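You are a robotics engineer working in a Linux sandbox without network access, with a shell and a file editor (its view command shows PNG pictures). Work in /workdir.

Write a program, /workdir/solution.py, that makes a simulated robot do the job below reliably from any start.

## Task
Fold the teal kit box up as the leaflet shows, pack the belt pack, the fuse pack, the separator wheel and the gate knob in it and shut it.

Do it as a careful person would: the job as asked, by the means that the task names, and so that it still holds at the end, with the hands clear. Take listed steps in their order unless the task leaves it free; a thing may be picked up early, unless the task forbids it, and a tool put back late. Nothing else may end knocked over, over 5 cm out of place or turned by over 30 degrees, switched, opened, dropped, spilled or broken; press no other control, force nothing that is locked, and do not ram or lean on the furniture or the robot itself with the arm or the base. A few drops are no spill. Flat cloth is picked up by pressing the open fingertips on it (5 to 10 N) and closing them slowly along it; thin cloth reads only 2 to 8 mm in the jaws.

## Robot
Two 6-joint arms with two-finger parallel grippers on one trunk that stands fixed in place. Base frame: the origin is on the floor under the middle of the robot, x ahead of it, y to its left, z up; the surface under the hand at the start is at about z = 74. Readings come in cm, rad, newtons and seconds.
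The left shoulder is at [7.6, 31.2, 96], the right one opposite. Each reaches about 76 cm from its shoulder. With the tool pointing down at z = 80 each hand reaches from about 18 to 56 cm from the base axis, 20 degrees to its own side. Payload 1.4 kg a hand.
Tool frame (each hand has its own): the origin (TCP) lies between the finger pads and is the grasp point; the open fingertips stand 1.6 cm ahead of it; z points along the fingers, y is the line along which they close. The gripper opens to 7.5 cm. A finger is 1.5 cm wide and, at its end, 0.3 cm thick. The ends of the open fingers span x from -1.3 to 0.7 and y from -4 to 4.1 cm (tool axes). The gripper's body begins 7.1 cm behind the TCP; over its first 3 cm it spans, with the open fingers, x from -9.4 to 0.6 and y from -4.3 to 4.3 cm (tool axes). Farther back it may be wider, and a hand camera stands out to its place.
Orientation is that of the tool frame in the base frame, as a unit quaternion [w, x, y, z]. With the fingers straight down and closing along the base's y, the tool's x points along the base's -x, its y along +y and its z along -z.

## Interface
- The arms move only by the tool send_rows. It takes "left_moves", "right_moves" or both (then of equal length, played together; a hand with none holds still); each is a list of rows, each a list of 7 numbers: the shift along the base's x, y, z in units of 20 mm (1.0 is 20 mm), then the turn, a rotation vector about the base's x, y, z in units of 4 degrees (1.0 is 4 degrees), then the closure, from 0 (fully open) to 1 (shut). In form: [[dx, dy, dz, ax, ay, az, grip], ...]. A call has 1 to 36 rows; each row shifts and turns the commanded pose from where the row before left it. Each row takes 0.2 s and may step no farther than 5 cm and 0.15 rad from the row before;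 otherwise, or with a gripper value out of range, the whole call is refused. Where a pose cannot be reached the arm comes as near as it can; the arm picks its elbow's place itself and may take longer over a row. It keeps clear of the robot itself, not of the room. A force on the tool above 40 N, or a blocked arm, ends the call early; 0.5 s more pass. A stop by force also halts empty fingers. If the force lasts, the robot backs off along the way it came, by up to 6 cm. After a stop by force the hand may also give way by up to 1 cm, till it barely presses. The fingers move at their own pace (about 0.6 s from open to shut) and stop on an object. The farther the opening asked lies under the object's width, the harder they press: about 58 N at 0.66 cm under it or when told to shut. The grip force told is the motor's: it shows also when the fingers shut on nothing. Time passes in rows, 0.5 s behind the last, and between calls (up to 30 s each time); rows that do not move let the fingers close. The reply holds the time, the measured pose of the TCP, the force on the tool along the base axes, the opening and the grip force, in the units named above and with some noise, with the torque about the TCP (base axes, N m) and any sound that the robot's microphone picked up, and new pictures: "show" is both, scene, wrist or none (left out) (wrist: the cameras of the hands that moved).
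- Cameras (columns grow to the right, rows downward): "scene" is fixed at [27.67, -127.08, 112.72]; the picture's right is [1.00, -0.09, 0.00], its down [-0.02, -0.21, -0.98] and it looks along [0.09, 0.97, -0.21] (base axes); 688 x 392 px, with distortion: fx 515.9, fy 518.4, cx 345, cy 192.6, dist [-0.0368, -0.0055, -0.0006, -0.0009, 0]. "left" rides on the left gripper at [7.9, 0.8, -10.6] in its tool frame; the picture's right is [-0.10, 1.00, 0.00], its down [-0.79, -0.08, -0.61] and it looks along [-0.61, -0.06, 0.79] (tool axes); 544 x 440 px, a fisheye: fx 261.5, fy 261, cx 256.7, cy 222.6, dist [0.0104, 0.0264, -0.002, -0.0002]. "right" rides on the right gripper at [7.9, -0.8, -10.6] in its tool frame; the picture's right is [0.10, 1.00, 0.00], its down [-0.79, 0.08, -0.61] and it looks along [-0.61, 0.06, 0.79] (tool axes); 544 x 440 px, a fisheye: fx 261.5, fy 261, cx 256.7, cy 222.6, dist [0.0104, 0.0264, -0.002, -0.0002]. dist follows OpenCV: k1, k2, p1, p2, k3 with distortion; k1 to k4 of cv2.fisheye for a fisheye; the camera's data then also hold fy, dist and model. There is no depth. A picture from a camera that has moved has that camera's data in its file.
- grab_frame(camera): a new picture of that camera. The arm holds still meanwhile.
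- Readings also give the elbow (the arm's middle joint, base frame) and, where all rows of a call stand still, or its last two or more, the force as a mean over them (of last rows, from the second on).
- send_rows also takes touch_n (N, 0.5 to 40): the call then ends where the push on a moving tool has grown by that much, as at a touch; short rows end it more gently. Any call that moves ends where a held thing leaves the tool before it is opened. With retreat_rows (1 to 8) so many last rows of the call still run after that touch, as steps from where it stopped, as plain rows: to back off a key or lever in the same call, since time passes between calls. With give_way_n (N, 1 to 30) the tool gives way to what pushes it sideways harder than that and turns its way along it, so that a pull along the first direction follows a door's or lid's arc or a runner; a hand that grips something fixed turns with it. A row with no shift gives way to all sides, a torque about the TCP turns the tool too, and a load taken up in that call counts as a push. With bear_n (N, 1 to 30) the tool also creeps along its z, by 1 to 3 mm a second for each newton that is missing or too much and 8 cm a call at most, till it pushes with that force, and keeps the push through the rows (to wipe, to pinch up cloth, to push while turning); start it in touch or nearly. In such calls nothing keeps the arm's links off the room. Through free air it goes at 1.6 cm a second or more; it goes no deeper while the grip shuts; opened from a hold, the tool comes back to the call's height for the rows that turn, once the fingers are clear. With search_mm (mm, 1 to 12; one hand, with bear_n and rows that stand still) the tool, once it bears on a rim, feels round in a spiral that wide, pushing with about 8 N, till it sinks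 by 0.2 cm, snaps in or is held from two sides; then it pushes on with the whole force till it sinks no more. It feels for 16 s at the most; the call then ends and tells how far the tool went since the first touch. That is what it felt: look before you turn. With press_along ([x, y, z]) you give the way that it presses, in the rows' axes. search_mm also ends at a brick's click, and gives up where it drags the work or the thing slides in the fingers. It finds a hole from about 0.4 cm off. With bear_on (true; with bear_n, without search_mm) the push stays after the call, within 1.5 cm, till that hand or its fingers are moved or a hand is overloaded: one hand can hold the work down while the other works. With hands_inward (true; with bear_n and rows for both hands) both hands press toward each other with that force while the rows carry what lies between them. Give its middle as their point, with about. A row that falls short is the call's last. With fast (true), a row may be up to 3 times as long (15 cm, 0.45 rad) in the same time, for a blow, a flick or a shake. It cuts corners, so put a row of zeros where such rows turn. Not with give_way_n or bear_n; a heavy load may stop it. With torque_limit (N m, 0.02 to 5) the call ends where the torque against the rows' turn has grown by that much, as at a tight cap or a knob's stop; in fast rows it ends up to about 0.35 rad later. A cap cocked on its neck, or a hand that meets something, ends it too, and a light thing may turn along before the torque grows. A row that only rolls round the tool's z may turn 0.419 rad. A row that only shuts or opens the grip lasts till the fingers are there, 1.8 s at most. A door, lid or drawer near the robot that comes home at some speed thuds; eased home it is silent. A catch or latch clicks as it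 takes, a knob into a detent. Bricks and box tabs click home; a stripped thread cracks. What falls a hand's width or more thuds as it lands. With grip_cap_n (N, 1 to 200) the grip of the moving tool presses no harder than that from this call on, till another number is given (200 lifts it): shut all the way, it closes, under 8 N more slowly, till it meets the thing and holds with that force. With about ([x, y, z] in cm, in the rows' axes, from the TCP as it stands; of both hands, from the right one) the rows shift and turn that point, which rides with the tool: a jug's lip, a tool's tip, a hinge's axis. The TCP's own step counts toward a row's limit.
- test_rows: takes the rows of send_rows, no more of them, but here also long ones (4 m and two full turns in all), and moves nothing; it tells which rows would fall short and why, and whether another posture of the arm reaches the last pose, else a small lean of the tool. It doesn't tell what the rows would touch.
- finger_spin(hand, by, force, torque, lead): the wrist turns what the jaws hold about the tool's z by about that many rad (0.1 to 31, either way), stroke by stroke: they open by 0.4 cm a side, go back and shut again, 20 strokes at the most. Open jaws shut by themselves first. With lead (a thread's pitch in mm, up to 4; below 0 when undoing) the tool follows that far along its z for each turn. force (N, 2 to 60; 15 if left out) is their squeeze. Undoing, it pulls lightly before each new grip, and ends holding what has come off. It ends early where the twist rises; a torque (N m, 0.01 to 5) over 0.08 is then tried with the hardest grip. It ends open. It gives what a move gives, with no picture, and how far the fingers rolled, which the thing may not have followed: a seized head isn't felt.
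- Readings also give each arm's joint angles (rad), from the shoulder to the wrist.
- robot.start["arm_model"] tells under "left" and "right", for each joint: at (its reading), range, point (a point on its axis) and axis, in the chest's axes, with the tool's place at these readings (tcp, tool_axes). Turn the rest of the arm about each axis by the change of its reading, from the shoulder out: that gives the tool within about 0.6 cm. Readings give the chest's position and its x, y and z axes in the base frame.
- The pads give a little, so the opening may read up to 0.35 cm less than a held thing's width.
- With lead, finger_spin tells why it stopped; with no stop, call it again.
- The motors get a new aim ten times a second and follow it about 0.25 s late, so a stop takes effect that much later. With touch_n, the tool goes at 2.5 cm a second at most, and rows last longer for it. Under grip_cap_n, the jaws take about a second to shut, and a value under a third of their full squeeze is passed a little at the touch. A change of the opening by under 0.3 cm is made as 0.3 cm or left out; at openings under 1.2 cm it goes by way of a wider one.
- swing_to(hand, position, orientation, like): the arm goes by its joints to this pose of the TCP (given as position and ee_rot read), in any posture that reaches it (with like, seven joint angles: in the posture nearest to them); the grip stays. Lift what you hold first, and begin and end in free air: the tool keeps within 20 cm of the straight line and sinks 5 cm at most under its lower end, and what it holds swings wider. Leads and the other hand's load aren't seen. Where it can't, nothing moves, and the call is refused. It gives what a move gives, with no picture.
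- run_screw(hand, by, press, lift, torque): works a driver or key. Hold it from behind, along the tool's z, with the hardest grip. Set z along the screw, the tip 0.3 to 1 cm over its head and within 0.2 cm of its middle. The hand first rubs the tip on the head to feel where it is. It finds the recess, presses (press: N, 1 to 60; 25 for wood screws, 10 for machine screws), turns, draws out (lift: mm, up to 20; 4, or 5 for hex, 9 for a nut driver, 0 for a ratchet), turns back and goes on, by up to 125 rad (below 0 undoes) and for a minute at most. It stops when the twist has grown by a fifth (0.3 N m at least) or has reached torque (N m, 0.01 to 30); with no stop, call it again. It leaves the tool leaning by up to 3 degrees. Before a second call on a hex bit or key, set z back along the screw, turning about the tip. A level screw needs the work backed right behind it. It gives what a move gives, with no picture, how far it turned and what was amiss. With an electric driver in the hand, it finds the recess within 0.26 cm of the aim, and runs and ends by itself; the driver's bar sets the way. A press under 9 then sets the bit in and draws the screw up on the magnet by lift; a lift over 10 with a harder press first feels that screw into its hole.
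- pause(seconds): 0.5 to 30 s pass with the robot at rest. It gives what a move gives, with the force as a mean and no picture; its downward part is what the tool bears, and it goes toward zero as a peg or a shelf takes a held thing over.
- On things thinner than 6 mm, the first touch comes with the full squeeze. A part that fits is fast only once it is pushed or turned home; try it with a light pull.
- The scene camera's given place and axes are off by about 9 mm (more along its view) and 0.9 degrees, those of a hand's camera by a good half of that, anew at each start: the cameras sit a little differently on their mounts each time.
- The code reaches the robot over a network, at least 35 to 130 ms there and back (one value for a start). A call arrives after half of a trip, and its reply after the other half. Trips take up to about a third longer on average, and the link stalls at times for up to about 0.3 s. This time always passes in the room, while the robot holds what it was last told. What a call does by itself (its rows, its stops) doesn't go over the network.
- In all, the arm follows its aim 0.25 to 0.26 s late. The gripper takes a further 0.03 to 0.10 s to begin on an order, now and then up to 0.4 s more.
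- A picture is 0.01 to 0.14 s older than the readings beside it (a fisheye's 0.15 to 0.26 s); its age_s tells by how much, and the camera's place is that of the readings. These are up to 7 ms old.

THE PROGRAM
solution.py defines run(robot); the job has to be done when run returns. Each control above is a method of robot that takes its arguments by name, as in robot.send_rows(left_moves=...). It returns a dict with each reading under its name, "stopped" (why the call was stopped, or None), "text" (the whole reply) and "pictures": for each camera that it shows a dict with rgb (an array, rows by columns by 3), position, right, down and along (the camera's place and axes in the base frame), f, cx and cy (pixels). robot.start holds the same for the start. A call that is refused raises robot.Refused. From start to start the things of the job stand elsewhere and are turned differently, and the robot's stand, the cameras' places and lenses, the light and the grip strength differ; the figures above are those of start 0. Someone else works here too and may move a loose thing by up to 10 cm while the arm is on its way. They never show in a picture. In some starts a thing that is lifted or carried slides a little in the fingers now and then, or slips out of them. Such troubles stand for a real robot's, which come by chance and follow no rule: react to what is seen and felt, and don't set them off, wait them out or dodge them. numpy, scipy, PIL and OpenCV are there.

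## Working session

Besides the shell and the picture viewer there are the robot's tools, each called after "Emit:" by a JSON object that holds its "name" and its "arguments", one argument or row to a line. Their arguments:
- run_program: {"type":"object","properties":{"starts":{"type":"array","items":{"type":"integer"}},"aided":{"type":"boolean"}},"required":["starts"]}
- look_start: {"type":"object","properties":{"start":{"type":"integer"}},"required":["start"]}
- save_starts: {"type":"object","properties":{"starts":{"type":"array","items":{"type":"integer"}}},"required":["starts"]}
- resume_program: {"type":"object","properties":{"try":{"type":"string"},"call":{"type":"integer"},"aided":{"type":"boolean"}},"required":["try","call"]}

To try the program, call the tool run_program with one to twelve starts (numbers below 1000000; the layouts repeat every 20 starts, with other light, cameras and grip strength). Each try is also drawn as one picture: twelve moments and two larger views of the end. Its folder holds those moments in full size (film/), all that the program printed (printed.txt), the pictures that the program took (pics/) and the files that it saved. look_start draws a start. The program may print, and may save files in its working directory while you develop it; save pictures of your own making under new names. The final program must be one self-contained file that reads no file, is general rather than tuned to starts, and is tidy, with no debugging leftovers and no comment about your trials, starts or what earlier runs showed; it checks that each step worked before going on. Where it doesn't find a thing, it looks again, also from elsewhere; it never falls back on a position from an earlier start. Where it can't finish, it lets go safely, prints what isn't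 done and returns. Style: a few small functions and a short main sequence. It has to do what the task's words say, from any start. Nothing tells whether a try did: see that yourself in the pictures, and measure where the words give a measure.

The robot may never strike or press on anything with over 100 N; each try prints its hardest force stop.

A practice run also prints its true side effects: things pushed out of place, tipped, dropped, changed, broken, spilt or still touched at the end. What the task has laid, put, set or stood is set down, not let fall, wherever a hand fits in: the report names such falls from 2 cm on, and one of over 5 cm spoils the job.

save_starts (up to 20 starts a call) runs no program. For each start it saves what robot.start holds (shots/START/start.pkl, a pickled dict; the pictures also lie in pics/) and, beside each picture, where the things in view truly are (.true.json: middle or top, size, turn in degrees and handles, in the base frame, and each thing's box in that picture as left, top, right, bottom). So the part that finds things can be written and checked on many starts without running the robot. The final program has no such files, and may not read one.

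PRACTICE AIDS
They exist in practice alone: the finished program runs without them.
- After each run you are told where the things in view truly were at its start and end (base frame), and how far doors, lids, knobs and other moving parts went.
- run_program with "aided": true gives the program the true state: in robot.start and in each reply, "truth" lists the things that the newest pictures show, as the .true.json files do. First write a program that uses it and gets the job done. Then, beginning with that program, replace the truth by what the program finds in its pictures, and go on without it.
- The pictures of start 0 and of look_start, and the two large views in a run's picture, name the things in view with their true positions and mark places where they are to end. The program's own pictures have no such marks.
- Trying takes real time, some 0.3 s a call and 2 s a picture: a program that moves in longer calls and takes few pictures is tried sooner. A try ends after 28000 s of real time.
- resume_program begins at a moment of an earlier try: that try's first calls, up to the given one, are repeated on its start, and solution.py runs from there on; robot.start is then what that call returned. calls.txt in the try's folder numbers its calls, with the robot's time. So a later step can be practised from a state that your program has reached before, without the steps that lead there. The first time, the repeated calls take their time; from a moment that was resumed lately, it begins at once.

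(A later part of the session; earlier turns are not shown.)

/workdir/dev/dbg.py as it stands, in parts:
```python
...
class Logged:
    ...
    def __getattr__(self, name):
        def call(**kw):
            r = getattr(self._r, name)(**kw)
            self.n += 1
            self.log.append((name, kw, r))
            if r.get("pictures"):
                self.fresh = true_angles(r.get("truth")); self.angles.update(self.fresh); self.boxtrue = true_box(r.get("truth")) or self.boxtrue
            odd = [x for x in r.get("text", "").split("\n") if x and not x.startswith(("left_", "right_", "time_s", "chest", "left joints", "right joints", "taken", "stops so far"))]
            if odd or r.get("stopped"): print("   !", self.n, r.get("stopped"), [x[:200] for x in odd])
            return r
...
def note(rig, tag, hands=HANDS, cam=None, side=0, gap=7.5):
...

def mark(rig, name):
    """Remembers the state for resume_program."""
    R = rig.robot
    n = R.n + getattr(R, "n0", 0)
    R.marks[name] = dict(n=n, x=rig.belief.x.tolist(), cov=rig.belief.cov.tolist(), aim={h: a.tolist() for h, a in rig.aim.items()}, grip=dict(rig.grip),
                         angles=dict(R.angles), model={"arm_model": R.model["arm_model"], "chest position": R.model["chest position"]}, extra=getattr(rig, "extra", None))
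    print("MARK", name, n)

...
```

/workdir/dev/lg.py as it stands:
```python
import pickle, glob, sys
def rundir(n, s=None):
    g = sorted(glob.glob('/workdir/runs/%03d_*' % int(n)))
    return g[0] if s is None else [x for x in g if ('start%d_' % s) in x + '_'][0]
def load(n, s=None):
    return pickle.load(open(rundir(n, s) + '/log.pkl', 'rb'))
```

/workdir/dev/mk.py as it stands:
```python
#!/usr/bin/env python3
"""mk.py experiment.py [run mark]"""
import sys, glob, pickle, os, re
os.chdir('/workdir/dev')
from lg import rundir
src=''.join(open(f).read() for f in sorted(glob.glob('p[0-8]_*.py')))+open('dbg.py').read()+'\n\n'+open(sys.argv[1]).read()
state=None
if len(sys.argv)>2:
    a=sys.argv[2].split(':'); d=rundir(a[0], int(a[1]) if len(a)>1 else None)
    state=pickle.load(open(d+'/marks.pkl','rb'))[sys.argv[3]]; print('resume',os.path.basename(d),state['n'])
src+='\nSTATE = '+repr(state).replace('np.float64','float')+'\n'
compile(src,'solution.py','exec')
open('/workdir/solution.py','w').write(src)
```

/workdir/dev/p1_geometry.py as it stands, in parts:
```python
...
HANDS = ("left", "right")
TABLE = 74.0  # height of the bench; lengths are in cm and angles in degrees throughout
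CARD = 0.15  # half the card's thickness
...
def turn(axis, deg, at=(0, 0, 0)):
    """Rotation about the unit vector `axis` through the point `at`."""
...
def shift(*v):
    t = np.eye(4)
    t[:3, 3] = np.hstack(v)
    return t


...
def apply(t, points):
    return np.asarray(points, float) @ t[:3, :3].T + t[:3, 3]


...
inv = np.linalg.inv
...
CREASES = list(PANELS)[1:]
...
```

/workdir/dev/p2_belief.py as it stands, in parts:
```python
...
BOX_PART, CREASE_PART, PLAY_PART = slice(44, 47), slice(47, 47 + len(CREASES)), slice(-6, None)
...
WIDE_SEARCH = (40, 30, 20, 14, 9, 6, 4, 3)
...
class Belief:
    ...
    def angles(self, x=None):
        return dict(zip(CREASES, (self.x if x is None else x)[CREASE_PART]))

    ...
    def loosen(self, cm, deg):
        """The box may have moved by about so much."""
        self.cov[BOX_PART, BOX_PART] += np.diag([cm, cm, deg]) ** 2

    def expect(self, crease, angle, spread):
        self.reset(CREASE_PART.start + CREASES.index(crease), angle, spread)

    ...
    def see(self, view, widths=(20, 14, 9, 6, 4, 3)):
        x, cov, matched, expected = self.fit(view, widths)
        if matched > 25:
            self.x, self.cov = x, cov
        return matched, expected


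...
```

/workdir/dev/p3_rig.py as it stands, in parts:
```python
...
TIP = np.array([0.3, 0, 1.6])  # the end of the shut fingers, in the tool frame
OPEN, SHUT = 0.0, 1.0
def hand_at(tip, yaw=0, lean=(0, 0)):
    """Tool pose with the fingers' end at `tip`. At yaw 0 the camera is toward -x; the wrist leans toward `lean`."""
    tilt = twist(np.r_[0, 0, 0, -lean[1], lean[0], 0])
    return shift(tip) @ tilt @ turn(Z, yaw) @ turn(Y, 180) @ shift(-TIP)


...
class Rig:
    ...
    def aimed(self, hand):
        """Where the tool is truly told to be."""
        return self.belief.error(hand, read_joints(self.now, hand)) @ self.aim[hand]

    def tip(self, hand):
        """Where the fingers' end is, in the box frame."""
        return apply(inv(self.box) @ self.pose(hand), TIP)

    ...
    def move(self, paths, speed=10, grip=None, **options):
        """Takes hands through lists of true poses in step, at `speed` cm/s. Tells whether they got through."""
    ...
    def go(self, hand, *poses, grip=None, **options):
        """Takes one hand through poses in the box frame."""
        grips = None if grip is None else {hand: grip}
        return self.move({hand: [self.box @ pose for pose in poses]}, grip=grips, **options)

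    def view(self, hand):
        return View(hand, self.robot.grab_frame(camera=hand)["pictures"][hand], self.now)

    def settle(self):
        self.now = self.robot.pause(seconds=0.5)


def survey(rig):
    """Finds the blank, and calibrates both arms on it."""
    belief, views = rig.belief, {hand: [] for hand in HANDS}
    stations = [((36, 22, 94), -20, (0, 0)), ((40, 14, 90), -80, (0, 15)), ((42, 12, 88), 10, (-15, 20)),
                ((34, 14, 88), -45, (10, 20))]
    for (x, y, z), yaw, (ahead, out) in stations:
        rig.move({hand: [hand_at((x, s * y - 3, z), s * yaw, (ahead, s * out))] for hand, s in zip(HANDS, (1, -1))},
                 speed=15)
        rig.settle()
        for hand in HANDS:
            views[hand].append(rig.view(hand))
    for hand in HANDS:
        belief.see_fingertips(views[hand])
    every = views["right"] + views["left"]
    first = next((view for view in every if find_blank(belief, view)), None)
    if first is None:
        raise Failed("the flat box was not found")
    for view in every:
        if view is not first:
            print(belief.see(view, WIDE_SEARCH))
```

```bash
cd /workdir/dev; python3 - <<'E'
s=open('p3_rig.py').read()
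s=s.replace('''            print(belief.see(view, WIDE_SEARCH))''','''            belief.see(view, WIDE_SEARCH)''')
s=s.replace('''    def settle(self):''','''    def look(self, hand, widths=(30, 20, 14, 9, 6, 4, 3)):
        return self.belief.see(self.view(hand), widths)

    def press(self, hand, pose, force):
        """Presses down at a pose that just touches, with about so many newtons. Tells how far below it the aim lies."""
        depth = 0.3 + force / 40
        for _ in range(4):
            self.go(hand, shift(0, 0, -depth) @ pose, speed=4)
            lacking = force - self.now[hand + "_force"][2]
            if abs(lacking) < 0.2 * force + 1:
                break
            depth += np.clip(lacking / 22, -0.5, 0.5)
        return depth

    def settle(self):''')
open('p3_rig.py','w').write(s)
s=open('dbg.py').read()
s=s.replace('''def mark(rig, name):''','''def short(k): return "".join(w[:2] for w in k.split())

def compare(rig, tag):
    R = rig.robot; B = rig.belief; sd = dict(zip(CREASES, np.sqrt(np.diag(B.cov))[CREASE_PART])); A = B.angles()
    print("%3d %-10s t %.0f box %s true %s |" % (R.n + R.n0, tag, rig.now["time_s"], B.x[BOX_PART], R.boxtrue),
          " ".join("%s %.0f/%.0f~%.0f" % (short(k), R.angles.get(k, 0), A[k], sd[k]) for k in CREASES if abs(R.angles.get(k, 0)) > 1 or abs(A[k]) > 1))

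def mark(rig, name):''')
s=s.replace('''print("   !", self.n, r.get("stopped"), [x[:200] for x in odd])''','''print("   !", self.n + self.n0, [x[:150].replace("out of reach, approached as far as the arm can", "") for x in odd] or r.get("stopped"))''')
open('dbg.py','w').write(s)
E
cat > p4_fold.py <<'E'


# ---------------------------------------------------------------- folding

def hold(rig, hand, u, v, force=15):
    """Holds the card down with the shut fingers, the wrist leaning away from the other hand."""
    out = 1 if hand == "left" else -1
    pose = hand_at((u, v, CARD), -20 * out, (-5, 30 * out))
    rig.go(hand, shift(0, 0, 8) @ pose, shift(0, 0, 1) @ pose, grip=SHUT)
    rig.press(hand, pose, force)


def rise(rig, hand, height=9):
    pose = inv(rig.box) @ rig.aimed(hand)
    rig.go(hand, shift(0, 0, max(0, height - apply(pose, TIP)[2])) @ pose)


class Flap:
    """A panel that lies flat, with the place on its crease and the hand's bearing at which it is worked on."""

    def __init__(self, crease, hand, spot, out, length, yaw, lean):
        self.crease, self.hand, self.length, self.yaw = crease, hand, length, yaw
        self.spot, self.out, self.lean = np.r_[spot, 0], np.r_[out, 0], np.array(lean)

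    def at(self, x, z, lean=0):
        """The hand x outside the crease and z above it, leaning outward by `lean`."""
        return hand_at(self.spot + x * self.out + z * Z, self.yaw, self.lean + lean * self.out[:2])

    def behind(self, angle, radius, lean=0):
        """The shut fingers against the panel's outer face when it stands at `angle`."""
        c, s = np.cos(np.radians(angle)), np.sin(np.radians(angle))
        return self.at(radius * c + 0.4 * s, radius * s - 0.3 * c, lean)


def break_crease(rig, flap):
    """Pinches a flat panel between its edge and the card beyond its crease, and tips it up till it stays ajar."""
    hand, gap = flap.hand, min(7.5, flap.length + 2)
    middle = flap.length + 0.8 - gap / 2
    rig.go(hand, flap.at(middle, 8, 4), flap.at(middle, 1.5, 4), grip=1 - gap / 7.5)
    rig.look(hand)
    rig.go(hand, flap.at(middle, -0.3, 4), flap.at(middle - 1, -0.3, 4), speed=5)
    pose = flap.at(middle - 1, 0, 4)
    depth = rig.press(hand, pose, 18)
    rig.go(hand, shift(0, 0, -depth) @ pose, grip=SHUT, grip_cap_n=15)
    pivot = flap.spot + flap.out * (flap.length - rig.now[hand + "_grip_width"] - 0.3)
    print("   pinch", flap.crease, depth, rig.now[hand + "_grip_width"], rig.now[hand + "_force"])
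    rolls = [turn(np.cross(flap.out, Z), roll, pivot) @ pose for roll in range(2, 31, 2)]
    rig.go(hand, *[shift(0, 0, 0.02 * i - depth) @ roll for i, roll in enumerate(rolls)], speed=1)
    rig.robot.grab_frame(camera=hand); print("   rolled", rig.now[hand + "_grip_width"], rig.now[hand + "_force"], rig.robot.angles[flap.crease])
    rig.go(hand, shift(0, 0, 0.7) @ rolls[-1], grip=OPEN, grip_cap_n=200)
    rig.go(hand, flap.at(middle, 7))
    rig.belief.expect(flap.crease, 7, 5)
    rig.belief.loosen(0.5, 1.5)
    rig.look(hand)


def bend_over(rig, flap, angle, lean=0, seconds=3):
    """Pushes a panel that stands ajar up and over to `angle`, and lets it spring back."""
    hand, length = flap.hand, flap.length
    radius = length - 1.5
    rig.go(hand, flap.at(length + 1.3, 6, lean), flap.at(length + 1.3, 0.5, lean), grip=SHUT)
    arc = [flap.behind(a, radius, lean) for a in np.linspace(70, angle + 12, 6)]
    rig.go(hand, flap.at(length + 1.3, -0.3, lean), flap.at(length - 1.5, 0, lean), flap.at(length - 3, 2, lean), *arc, speed=4)
    rig.now = rig.robot.pause(seconds=seconds)
    note(rig, "bent", [hand], cam=hand)
    rig.go(hand, *arc[-2::-1], flap.at(3, radius + 1, lean), flap.at(3, 8, lean), speed=6)
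    rig.belief.expect(flap.crease, 0.6 * (angle - 13), 15)
    rig.belief.loosen(0.5, 1.5)
    rig.look(hand)


def drag(rig, x, y, yaw):
    """Slides the flat blank along the bench under both hands."""
    spots = {"left": hand_at((0, 19, CARD), -20, (0, 15)), "right": hand_at((0, -4, CARD), 20, (0, -15))}
    rig.move({hand: [rig.box @ shift(0, 0, z) @ spots[hand] for z in (8, 1)] for hand in HANDS}, grip=dict.fromkeys(HANDS, SHUT))
    depth = {hand: rig.press(hand, spots[hand], 8) for hand in HANDS}
    start, goal = rig.belief.x[BOX_PART].copy(), np.array([x, y, yaw])
    before = {hand: rig.tip(hand) for hand in HANDS}
    boxes = [shift(*p[:2], TABLE + CARD) @ turn(Z, p[2]) for p in np.linspace(start, goal, 5)[1:]]
    rig.move({hand: [box @ shift(0, 0, -depth[hand]) @ spots[hand] for box in boxes] for hand in HANDS}, speed=5)
    rig.belief.x[BOX_PART] = goal
    note(rig, "dragged")
    rig.move({hand: [shift(0, 0, z) @ rig.aimed(hand) for z in (2, 10)] for hand in HANDS})
    rig.belief.loosen(2, 5)
    for hand in HANDS:
        rig.look(hand, WIDE_SEARCH)
E
cat > e12.py <<'E'
def main(rig):
    survey(rig); compare(rig, "survey"); mark(rig, "survey")
    drag(rig, 38.5, -8, 0); compare(rig, "drag"); mark(rig, "drag")
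    for name, s in (("far side", 1), ("near side", -1)):
        flap = Flap(name, "right", (9.65 * s, -4), (s, 0), 5.5, 90, (0, -15))
        rig.go("left", hand_at((0, 20, 10), -20, (0, 25)))
        break_crease(rig, flap); compare(rig, "broken")
        hold(rig, "left", -2 * s, 6)
        bend_over(rig, flap, 135); compare(rig, "bent"); 
        rise(rig, "left"); mark(rig, name)
E
./mk.py e12.py
```

```text
(no output)
```

Emit:
{"name": "run_program", "arguments": {
  "starts": [7],
  "aided": true
}}

```text
start 7: the program ran to its end; ended at 103 s after 67 calls; force stops 4, the hardest at 50 N; side effects: none; picture: runs/018_start7/film.png
truly, at the start (base frame, cm): teal kit box middle [33.8, -2.8, 74.1], turned 13.0 degrees; belt pack middle [61.7, 39.8, 74.9], turned -46.0 degrees; teal kit box inside top [33.7, -2.6, 74.3], turned 13.0 degrees; fuse pack middle [41.7, 32.3, 74.8], turned -117.0 degrees; separator wheel middle [29.7, -37.4, 74.9], turned 55.0 degrees; gate knob middle [45.6, -39.8, 75.0], turned 88.0 degrees; teal kit box back wall middle [31.3, 7.9, 74.1], turned to -0.0 degrees (shut 90.0, open 0.0); teal kit box lid middle [29.0, 18.0, 74.1], turned to 0.0 degrees (shut 90.0, open 0.0); teal kit box front wall middle [36.2, -13.4, 74.1], turned to -0.0 degrees (shut 90.0, open 0.0); teal kit box wall top middle [36.9, -16.4, 74.1], turned to -0.0 degrees (shut 90.0, open 0.0); teal kit box left front ear middle [24.1, -16.0, 74.1], turned to -0.0 degrees (shut 90.0, open 0.0); teal kit box right lid wing middle [39.9, 20.9, 74.1], turned to 0.0 degrees (shut 90.0, open 0.0); teal kit box inner wall middle [37.6, -19.4, 74.1], turned to -0.0 degrees (shut 90.0, open 0.0); teal kit box right back ear middle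 [43.4, 10.5, 74.1], turned to 0.0 degrees (shut 90.0, open 0.0); teal kit box left lid wing middle [17.9, 15.8, 74.1], turned to 0.0 degrees (shut 90.0, open 0.0); teal kit box left side middle [21.7, -5.6, 74.1], turned to 0.0 degrees (shut 90.0, open 0.0)
truly, at the end (base frame, cm): teal kit box middle [39.0, -7.2, 74.1], turned 7.0 degrees; belt pack middle [61.7, 39.8, 74.9], turned -46.0 degrees; teal kit box inside top [39.0, -7.1, 74.3], turned 7.0 degrees; fuse pack middle [41.7, 32.3, 74.8], turned -117.0 degrees; separator wheel middle [29.7, -37.4, 74.9], turned 55.0 degrees; gate knob middle [45.6, -39.8, 75.0], turned 88.0 degrees; teal kit box left side middle [26.7, -8.8, 74.2], turned to 1.3 degrees (shut 90.0, open 0.0); teal kit box back wall middle [37.6, 3.6, 74.2], turned to 0.0 degrees (shut 90.0, open 0.0); teal kit box left front ear middle [28.1, -19.5, 74.2], turned to 0.1 degrees (shut 90.0, open 0.0); teal kit box right back ear middle [49.9, 5.0, 74.4], turned to 0.1 degrees (shut 90.0, open 0.0); teal kit box right side middle [51.3, -5.7, 74.4], turned to 5.0 degrees (shut 90.0, open 0.0); teal kit box left back ear middle [25.3, 1.8, 74.2], turned to 0.1 degrees (shut 90.0, open 0.0); teal kit box front wall middle [40.4, -18.1, 74.2], turned to 0.0 degrees (shut 90.0, open 0.0); teal kit box lid middle [36.3, 13.9, 74.2], turned to -0.0 degrees (shut 90.0, open 0.0); teal kit box wall top middle [40.8, -21.2, 74.2], turned to -0.0 degrees (shut 90.0, open 0.0); teal kit box right lid wing middle [47.5, 15.7, 74.2], turned to 0.2 degrees (shut 90.0, open 0.0)
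truly, parts that move: teal kit box back wall turns from 90 (shut) to 0 (open) degrees: -0 at the start, -0 to 0.1 on the way, 0 at the end; teal kit box lid turns from 90 (shut) to 0 (open) degrees: 0 at the start, -0.2 to 0 on the way, -0 at the end; teal kit box front wall turns from 90 (shut) to 0 (open) degrees: -0 at the start, -0 to 0.1 on the way, 0 at the end; teal kit box wall top turns from 90 (shut) to 0 (open) degrees: -0 at the start, -0 to -0 on the way, -0 at the end; teal kit box left front ear turns from 90 (shut) to 0 (open) degrees: -0 at the start, -0 to 0.1 on the way, 0.1 at the end; teal kit box right lid wing turns from 90 (shut) to 0 (open) degrees: 0 at the start, 0 to 0.2 on the way, 0.2 at the end; teal kit box inner wall turns from 90 (shut) to 0 (open) degrees: -0 at the start, -0 to -0 on the way, -0 at the end; teal kit box right back ear turns from 90 (shut) to 0 (open) degrees: 0 at the start, 0 to 0.1 on the way, 0.1 at the end
 16 survey     t 14 box [33.44 -2.52 13.11] true ([33.8, -2.8, 74.1], 13.0, 0) | 
MARK survey 16
 23 dragged    l [-1.47 19.4   0.45] off [-1.49  0.36  0.39] F [-6.  3.  7.] r [-0.59 -3.57  0.61] off [-0.6   0.42  0.37] F [-5. -1.  5.]
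 26 drag       t 29 box [38.23 -6.78  4.66] true ([37.7, -7.1, 74.2], 5.0, 0) | 
MARK drag 26
   pinch far side 1.1318181818181818 6.3 [4.0, 0.4, 13.9]
   rolled 4.0 [-6.9, -3.4, 10.8] 6.0
 38 broken     t 50 box [35.8  -7.73  4.54] true ([37.7, -7.1, 74.1], 5.0, 0) | fasi 6/3~1
 43 bent       r [ 6.41 -4.21  2.21] off [-0.1  -0.21 -0.22] F [ 5.  0. -2.] | fasi=5 ([37.7, -7.3, 74.1], 5.0, 0)
 46 bent       t 68 box [37.33 -7.6   4.35] true ([37.7, -7.3, 74.1], 5.0, 0) | fasi 5/56~10
MARK far side 47
   ! 52 ['stopped in row 1 (right hand): the force on the tool passed its limit at 50 N (the readings are from after the stop); the commanded pose is now the me']
   ! 53 ['stopped in row 2 (right hand): the force on the tool passed its limit at 49 N (the readings are from after the stop); the commanded pose is now the me']
   pinch near side 0.75 6.5 [-5.5, -1.5, 20.0]
   ! 54 ['stopped in row 8 (right hand): the force on the tool passed its limit at 44 N (the readings are from after the stop); the commanded pose is now the me']
   rolled 5.89 [-5.1, -2.1, 19.0] 1.6
 58 broken     t 85 box [39.16 -6.92  5.51] true ([38.7, -7.1, 74.2], 6.0, 0) | nesi 1/-1~1 fasi 5/5~1
   ! 61 ["right hand : row 4 (row 4: the arm would meet the robot's body; short by 1.2 cm and 0.0 rad)"]
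   ! 62 ['stopped in row 7 (right hand): the force on the tool passed its limit at 40 N (the readings are from after the stop); the commanded pose is now the me']
 63 bent       r [-16.67  -4.11   0.  ] off [-0.   -0.01  0.  ] F [-0. -0.  3.] | nesi=1 fasi=5 ([38.7, -7.2, 74.1], 6.0, 0)
 66 bent       t 100 box [38.71 -7.44  7.13] true ([39.0, -7.2, 74.1], 7.0, 0) | nesi 1/73~15 fasi 5/5~1
MARK near side 67
```

```bash
cd /workdir; ls; ls dev; wc -l dev/*.py; cat dev/p1_geometry.py
```

```text
dev
pics
runs
shots
solution.py
start0
base.py
calib.pkl
cam.py
dbg.py
e1.py
e10.py
e11.py
e12.py
e2.py
e3.py
e4.py
e5.py
e6.py
e7.py
e8.py
e9.py
errmodel.py
flatfit.py
lg.py
lib.py
median.npy
mk.py
mont.py
outline.py
p1_geometry.py
p2_belief.py
p3_rig.py
p4_fold.py
t1.py
t2.py
t3.py
t4.py
t5.py
t6.py
tips.py
tips2.py
  120 dev/base.py
   35 dev/cam.py
   87 dev/dbg.py
   20 dev/e1.py
   18 dev/e10.py
   45 dev/e11.py
   10 dev/e12.py
   26 dev/e2.py
   20 dev/e3.py
   17 dev/e4.py
   22 dev/e5.py
   15 dev/e6.py
   12 dev/e7.py
   29 dev/e8.py
   45 dev/e9.py
   37 dev/errmodel.py
   70 dev/flatfit.py
    6 dev/lg.py
   34 dev/lib.py
   13 dev/mk.py
   13 dev/mont.py
   55 dev/outline.py
  230 dev/p1_geometry.py
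  186 dev/p2_belief.py
  129 dev/p3_rig.py
   86 dev/p4_fold.py
   22 dev/t1.py
   21 dev/t2.py
    9 dev/t3.py
    5 dev/t4.py
   17 dev/t5.py
   35 dev/t6.py
   14 dev/tips.py
   27 dev/tips2.py
 1530 total
import cv2
import numpy as np
from scipy.ndimage import map_coordinates
from scipy.spatial.transform import Rotation

HANDS = ("left", "right")
TABLE = 74.0  # height of the bench; lengths are in cm and angles in degrees throughout
CARD = 0.15  # half the card's thickness


class Failed(Exception):
    """A step that could not be done."""


# ---------------------------------------------------------------- poses (4 x 4 matrices)

X, Y, Z = np.eye(3)


def turn(axis, deg, at=(0, 0, 0)):
    """Rotation about the unit vector `axis` through the point `at`."""
    k = np.array([[0, -axis[2], axis[1]], [axis[2], 0, -axis[0]], [-axis[1], axis[0], 0]])
    a = np.radians(deg)
    t = np.eye(4)
    t[:3, :3] += np.sin(a) * k + (1 - np.cos(a)) * k @ k
    t[:3, 3] = at - t[:3, :3] @ at
    return t


def shift(*v):
    t = np.eye(4)
    t[:3, 3] = np.hstack(v)
    return t


def twist(v):
    """Pose from a shift and a rotation vector."""
    angle = np.linalg.norm(v[3:])
    return shift(v[:3]) @ turn(v[3:] / max(angle, 1e-12), angle)


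def frame(position, axes):
    t = shift(position)
    t[:3, :3] = Rotation.from_matrix(np.array(axes, float).T).as_matrix()
    return t


def apply(t, points):
    return np.asarray(points, float) @ t[:3, :3].T + t[:3, 3]


def between(a, b):
    """Shift and rotation vector that lead from pose a to pose b."""
    return np.r_[b[:3, 3] - a[:3, 3], Rotation.from_matrix(b[:3, :3] @ a[:3, :3].T).as_rotvec(degrees=True)]


def moved(a, step):
    b = twist(np.r_[0, 0, 0, step[3:]]) @ a
    b[:3, 3] = a[:3, 3] + step[:3]
    return b


inv = np.linalg.inv


def unit(v):
    return v / np.maximum(np.linalg.norm(v, axis=-1, keepdims=True), 1e-9)


# ---------------------------------------------------------------- the arms

JOINTS = [0, 1, 3, 4, 5, 6]
# What the readings may be off by: joint zeros, sag per N m, the arm's foot, the camera's mount.
ARM_ERRORS = np.r_[1, 2, 2, 3, 2, 2, 0.1, 0.15, 0.6, 1, 0.8, 0.5, 0.4, 0.4, 0.8, 0.1, 0.55, 0.55, 0.55, 0.6, 0.6, 0.6]
LINK_MASSES = np.array([1.47, 0.98, 0.47, 0.4, 0.6])


class Arm:
    def __init__(self, start, hand):
        model, chest = start["arm_model"][hand], np.array(start["chest position"])
        self.zero = np.degrees(model["at"])[JOINTS]
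        self.limits = np.degrees(model["range"])[JOINTS]
        self.points = np.array(model["point"])[JOINTS] + chest
        self.axes = unit(np.array(model["axis"])[JOINTS])
        self.tool = frame(model["tcp"] + chest, model["tool_axes"])

    def chain(self, q):
        """Tool pose, joint places and joint axes as the robot reads them at the joint angles q."""
        t, points, axes = np.eye(4), [], []
        for axis, point, change in zip(self.axes, self.points, q - self.zero):
            points.append(apply(t, point))
            axes.append(t[:3, :3] @ axis)
            t = t @ turn(axis, change, point)
        return t @ self.tool, np.array(points), np.array(axes)

    def error(self, q, errors):
        """The transform from the tool's read pose to its true one."""
        tool, points, axes = self.chain(q)
        weights = np.vstack([(points[1:5] + points[2:]) / 2, apply(tool, (-3.5, 0, -9))])
        torque = [0.098 * LINK_MASSES[j:] @ np.cross(weights[j:] - points[j + 1], -Z) @ axes[j + 1] for j in range(4)]
        true = self.chain(q + errors[:6] + np.r_[0, errors[6:10] * torque, 0])[0]
        foot = shift(self.points[0])
        return foot @ twist(errors[10:16]) @ inv(foot) @ true @ inv(tool)

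    def solve(self, pose, q):
        """Joint angles near q for a read pose, and how far they miss it."""
        for _ in range(30):
            tool, points, axes = self.chain(q)
            miss = between(tool, pose) * [1, 1, 1, 0.3, 0.3, 0.3]
            if np.linalg.norm(miss) < 0.02:
                break
            jacobian = np.vstack([np.radians(np.cross(axes, tool[:3, 3] - points).T), 0.3 * axes.T])
            step = np.linalg.solve(jacobian.T @ jacobian + 2e-4 * np.eye(6), jacobian.T @ miss)
            q = np.clip(q + step * min(1, 30 / np.abs(step).max()), *self.limits.T)
        return q, np.linalg.norm(miss)


# ---------------------------------------------------------------- the box
# Box frame: origin in the middle of the floor, x toward the far side wall, y toward the lid.

def both_halves(half):
    return half + [(-x, y) for x, y in half[::-1]]


def box_panels():
    """Each panel's parent, a point on its crease, the crease's axis and its outline in the flat blank."""
    panels = {
        "floor": (None, None, None, both_halves([(9.65, -8.17), (9.65, 8.17)])),
        "front": ("floor", (0, -8.17, 0), -X, both_halves([(9.65, -13.66), (9.65, -8.17)])),
        "rim": ("front", (0, -13.66, 0), -X, both_halves([(9.4, -14.34), (9.4, -13.66)])),
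        "inner": ("rim", (0, -14.34, 0), -X, both_halves([(9.1, -19.6), (9.4, -14.34)])),
        "back": ("floor", (0, 8.17, 0), X, both_halves([(9.6, 8.17), (9.6, 13.66)])),
        "lid": ("back", (0, 13.66, 0), X, both_halves([(9.24, 13.66), (9.24, 28.96)])),
        "flap": ("lid", (0, 28.96, 0), X, both_halves([(8.7, 28.96), (7.5, 33.55)])),
    }
    side = [(9.65, -7.8), (15.15, -7.8), (15.15, 7.8), (9.65, 7.8)]
    ear = [(9.95, 7.8), (14.96, 7.8), (14.96, 11.78), (14, 13.75), (9.95, 13.75)]
    wing = [(9.24, 14.2), (10.6, 14.8), (11.9, 16), (12.96, 17.6), (13.86, 19.5), (13.86, 26.4), (9.24, 28.25)]
    for name, s in (("near", -1), ("far", 1)):
        panels[name + " side"] = ("floor", (9.65 * s, 0, 0), -s * Y, [(s * x, y) for x, y in side][::s])
        panels[name + " wing"] = ("lid", (9.24 * s, 0, 0), -s * Y, [(s * x, y) for x, y in wing][::s])
        for end, e in (("front", -1), ("back", 1)):
            outline = [(s * x, e * y) for x, y in ear][::s * e]
            panels[f"{name} {end} ear"] = (name + " side", (0, 7.8 * e, 0), e * X, outline)
    return panels


PANELS = box_panels()
CREASES = list(PANELS)[1:]


def panel_poses(angles):
    """For each panel, the transform from the flat blank to the box frame."""
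    poses = {"floor": np.eye(4)}
    for name in CREASES:
        parent, at, axis, _ = PANELS[name]
        poses[name] = poses[parent] @ turn(axis, angles.get(name, 0), at)
    return poses


def edge_samples():
    """Points along all panel edges, with outward normals, panel numbers and whether the edge is a cut one."""
    rows = []
    for number, (_, _, _, outline) in enumerate(PANELS.values()):
        for a, b in zip(np.array(outline), np.roll(outline, -1, 0)):
            length, along = np.linalg.norm(b - a), unit(b - a)
            for t in np.arange(0.35, length - 0.25, 0.5):
                p, normal = a + t * along, np.array([along[1], -along[0]])
                joined = any(cv2.pointPolygonTest(np.float32(o[3]), tuple(p + 0.03 * normal), False) > 0
                             for o in PANELS.values())
                rows.append([*p, 0, *normal, 0, number, not joined])
    rows = np.array(rows)
    return rows[:, :3], rows[:, 3:6], rows[:, 6].astype(int), rows[:, 7] > 0


EDGE_POINTS, EDGE_NORMALS, EDGE_PANEL, EDGE_CUT = edge_samples()


def first_hit(poses, eye, points):
    """Where the rays from eye through points first meet the card, in units of the way to the points."""
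    nearest = np.full(len(points), np.inf)
    for name, pose in poses.items():
        back = inv(pose)
        e, p = apply(back, eye), apply(back, points)
        t = e[2] / (e[2] - p[:, 2] + 1e-12)
        hit = (e + t[:, None] * (p - e))[:, :2]
        corners = np.array(PANELS[name][3])
        normals = (np.roll(corners, -1, 0) - corners)[:, ::-1] * [1, -1]
        inside = (hit @ normals.T < (corners * normals).sum(1)).all(1) & (t > 0)
        nearest[inside] = np.minimum(nearest, t)[inside]
    return nearest


# ---------------------------------------------------------------- pictures

def project(picture, points):
    """Pixels of points given in the camera's frame."""
    k = picture["dist"]
    r = np.hypot(points[..., 0], points[..., 1]) + 1e-9
    a = np.arctan2(r, points[..., 2])
    if picture["model"] == "fisheye":
        radius = a * np.polyval([k[3], k[2], k[1], k[0], 1], np.minimum(a, 1.6) ** 2)
    else:
        a = np.tan(np.minimum(a, 1.0))
        radius = a * np.polyval([k[4], k[1], k[0], 1], a ** 2)
    return points[..., :2] * (radius / r)[..., None] * [picture["f"], picture["fy"]] + [picture["cx"], picture["cy"]]


def sample(image, pixels):
    return map_coordinates(image, [pixels[..., 1], pixels[..., 0]], order=1)


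def tealness(rgb):
    rgb = cv2.GaussianBlur(rgb.astype(np.float32), (0, 0), 0.6)
    return (rgb[..., 1] - rgb[..., 0]) / (rgb.sum(-1) + 30)


def fingertip_pixels(images):
    """The two open fingertips, from several pictures of one hand camera: only the fingers stay dark in all."""
    value = cv2.GaussianBlur(np.max([image.max(-1) for image in images], 0).astype(np.float32), (0, 0), 0.6)
    level = (np.percentile(value[240:330, 100:420], 15) + np.percentile(value[120:200, 120:400], 10)) / 2
    dark = cv2.resize(value, None, fx=4, fy=4, interpolation=cv2.INTER_CUBIC) < level
    labels = cv2.connectedComponents(dark[:1200].astype(np.uint8))[1]
    tips = []
    for left in (440, 1160):
        strip = labels[:, left:left + 480]
        rows, columns = np.nonzero(strip == np.bincount(strip[1040:1160].ravel(), minlength=2)[1:].argmax() + 1)
        top = rows < rows.min() + 12
        tips.append([columns[top].mean() + left, rows[top].mean()])
    return (np.array(tips) - 1.5) / 4
```

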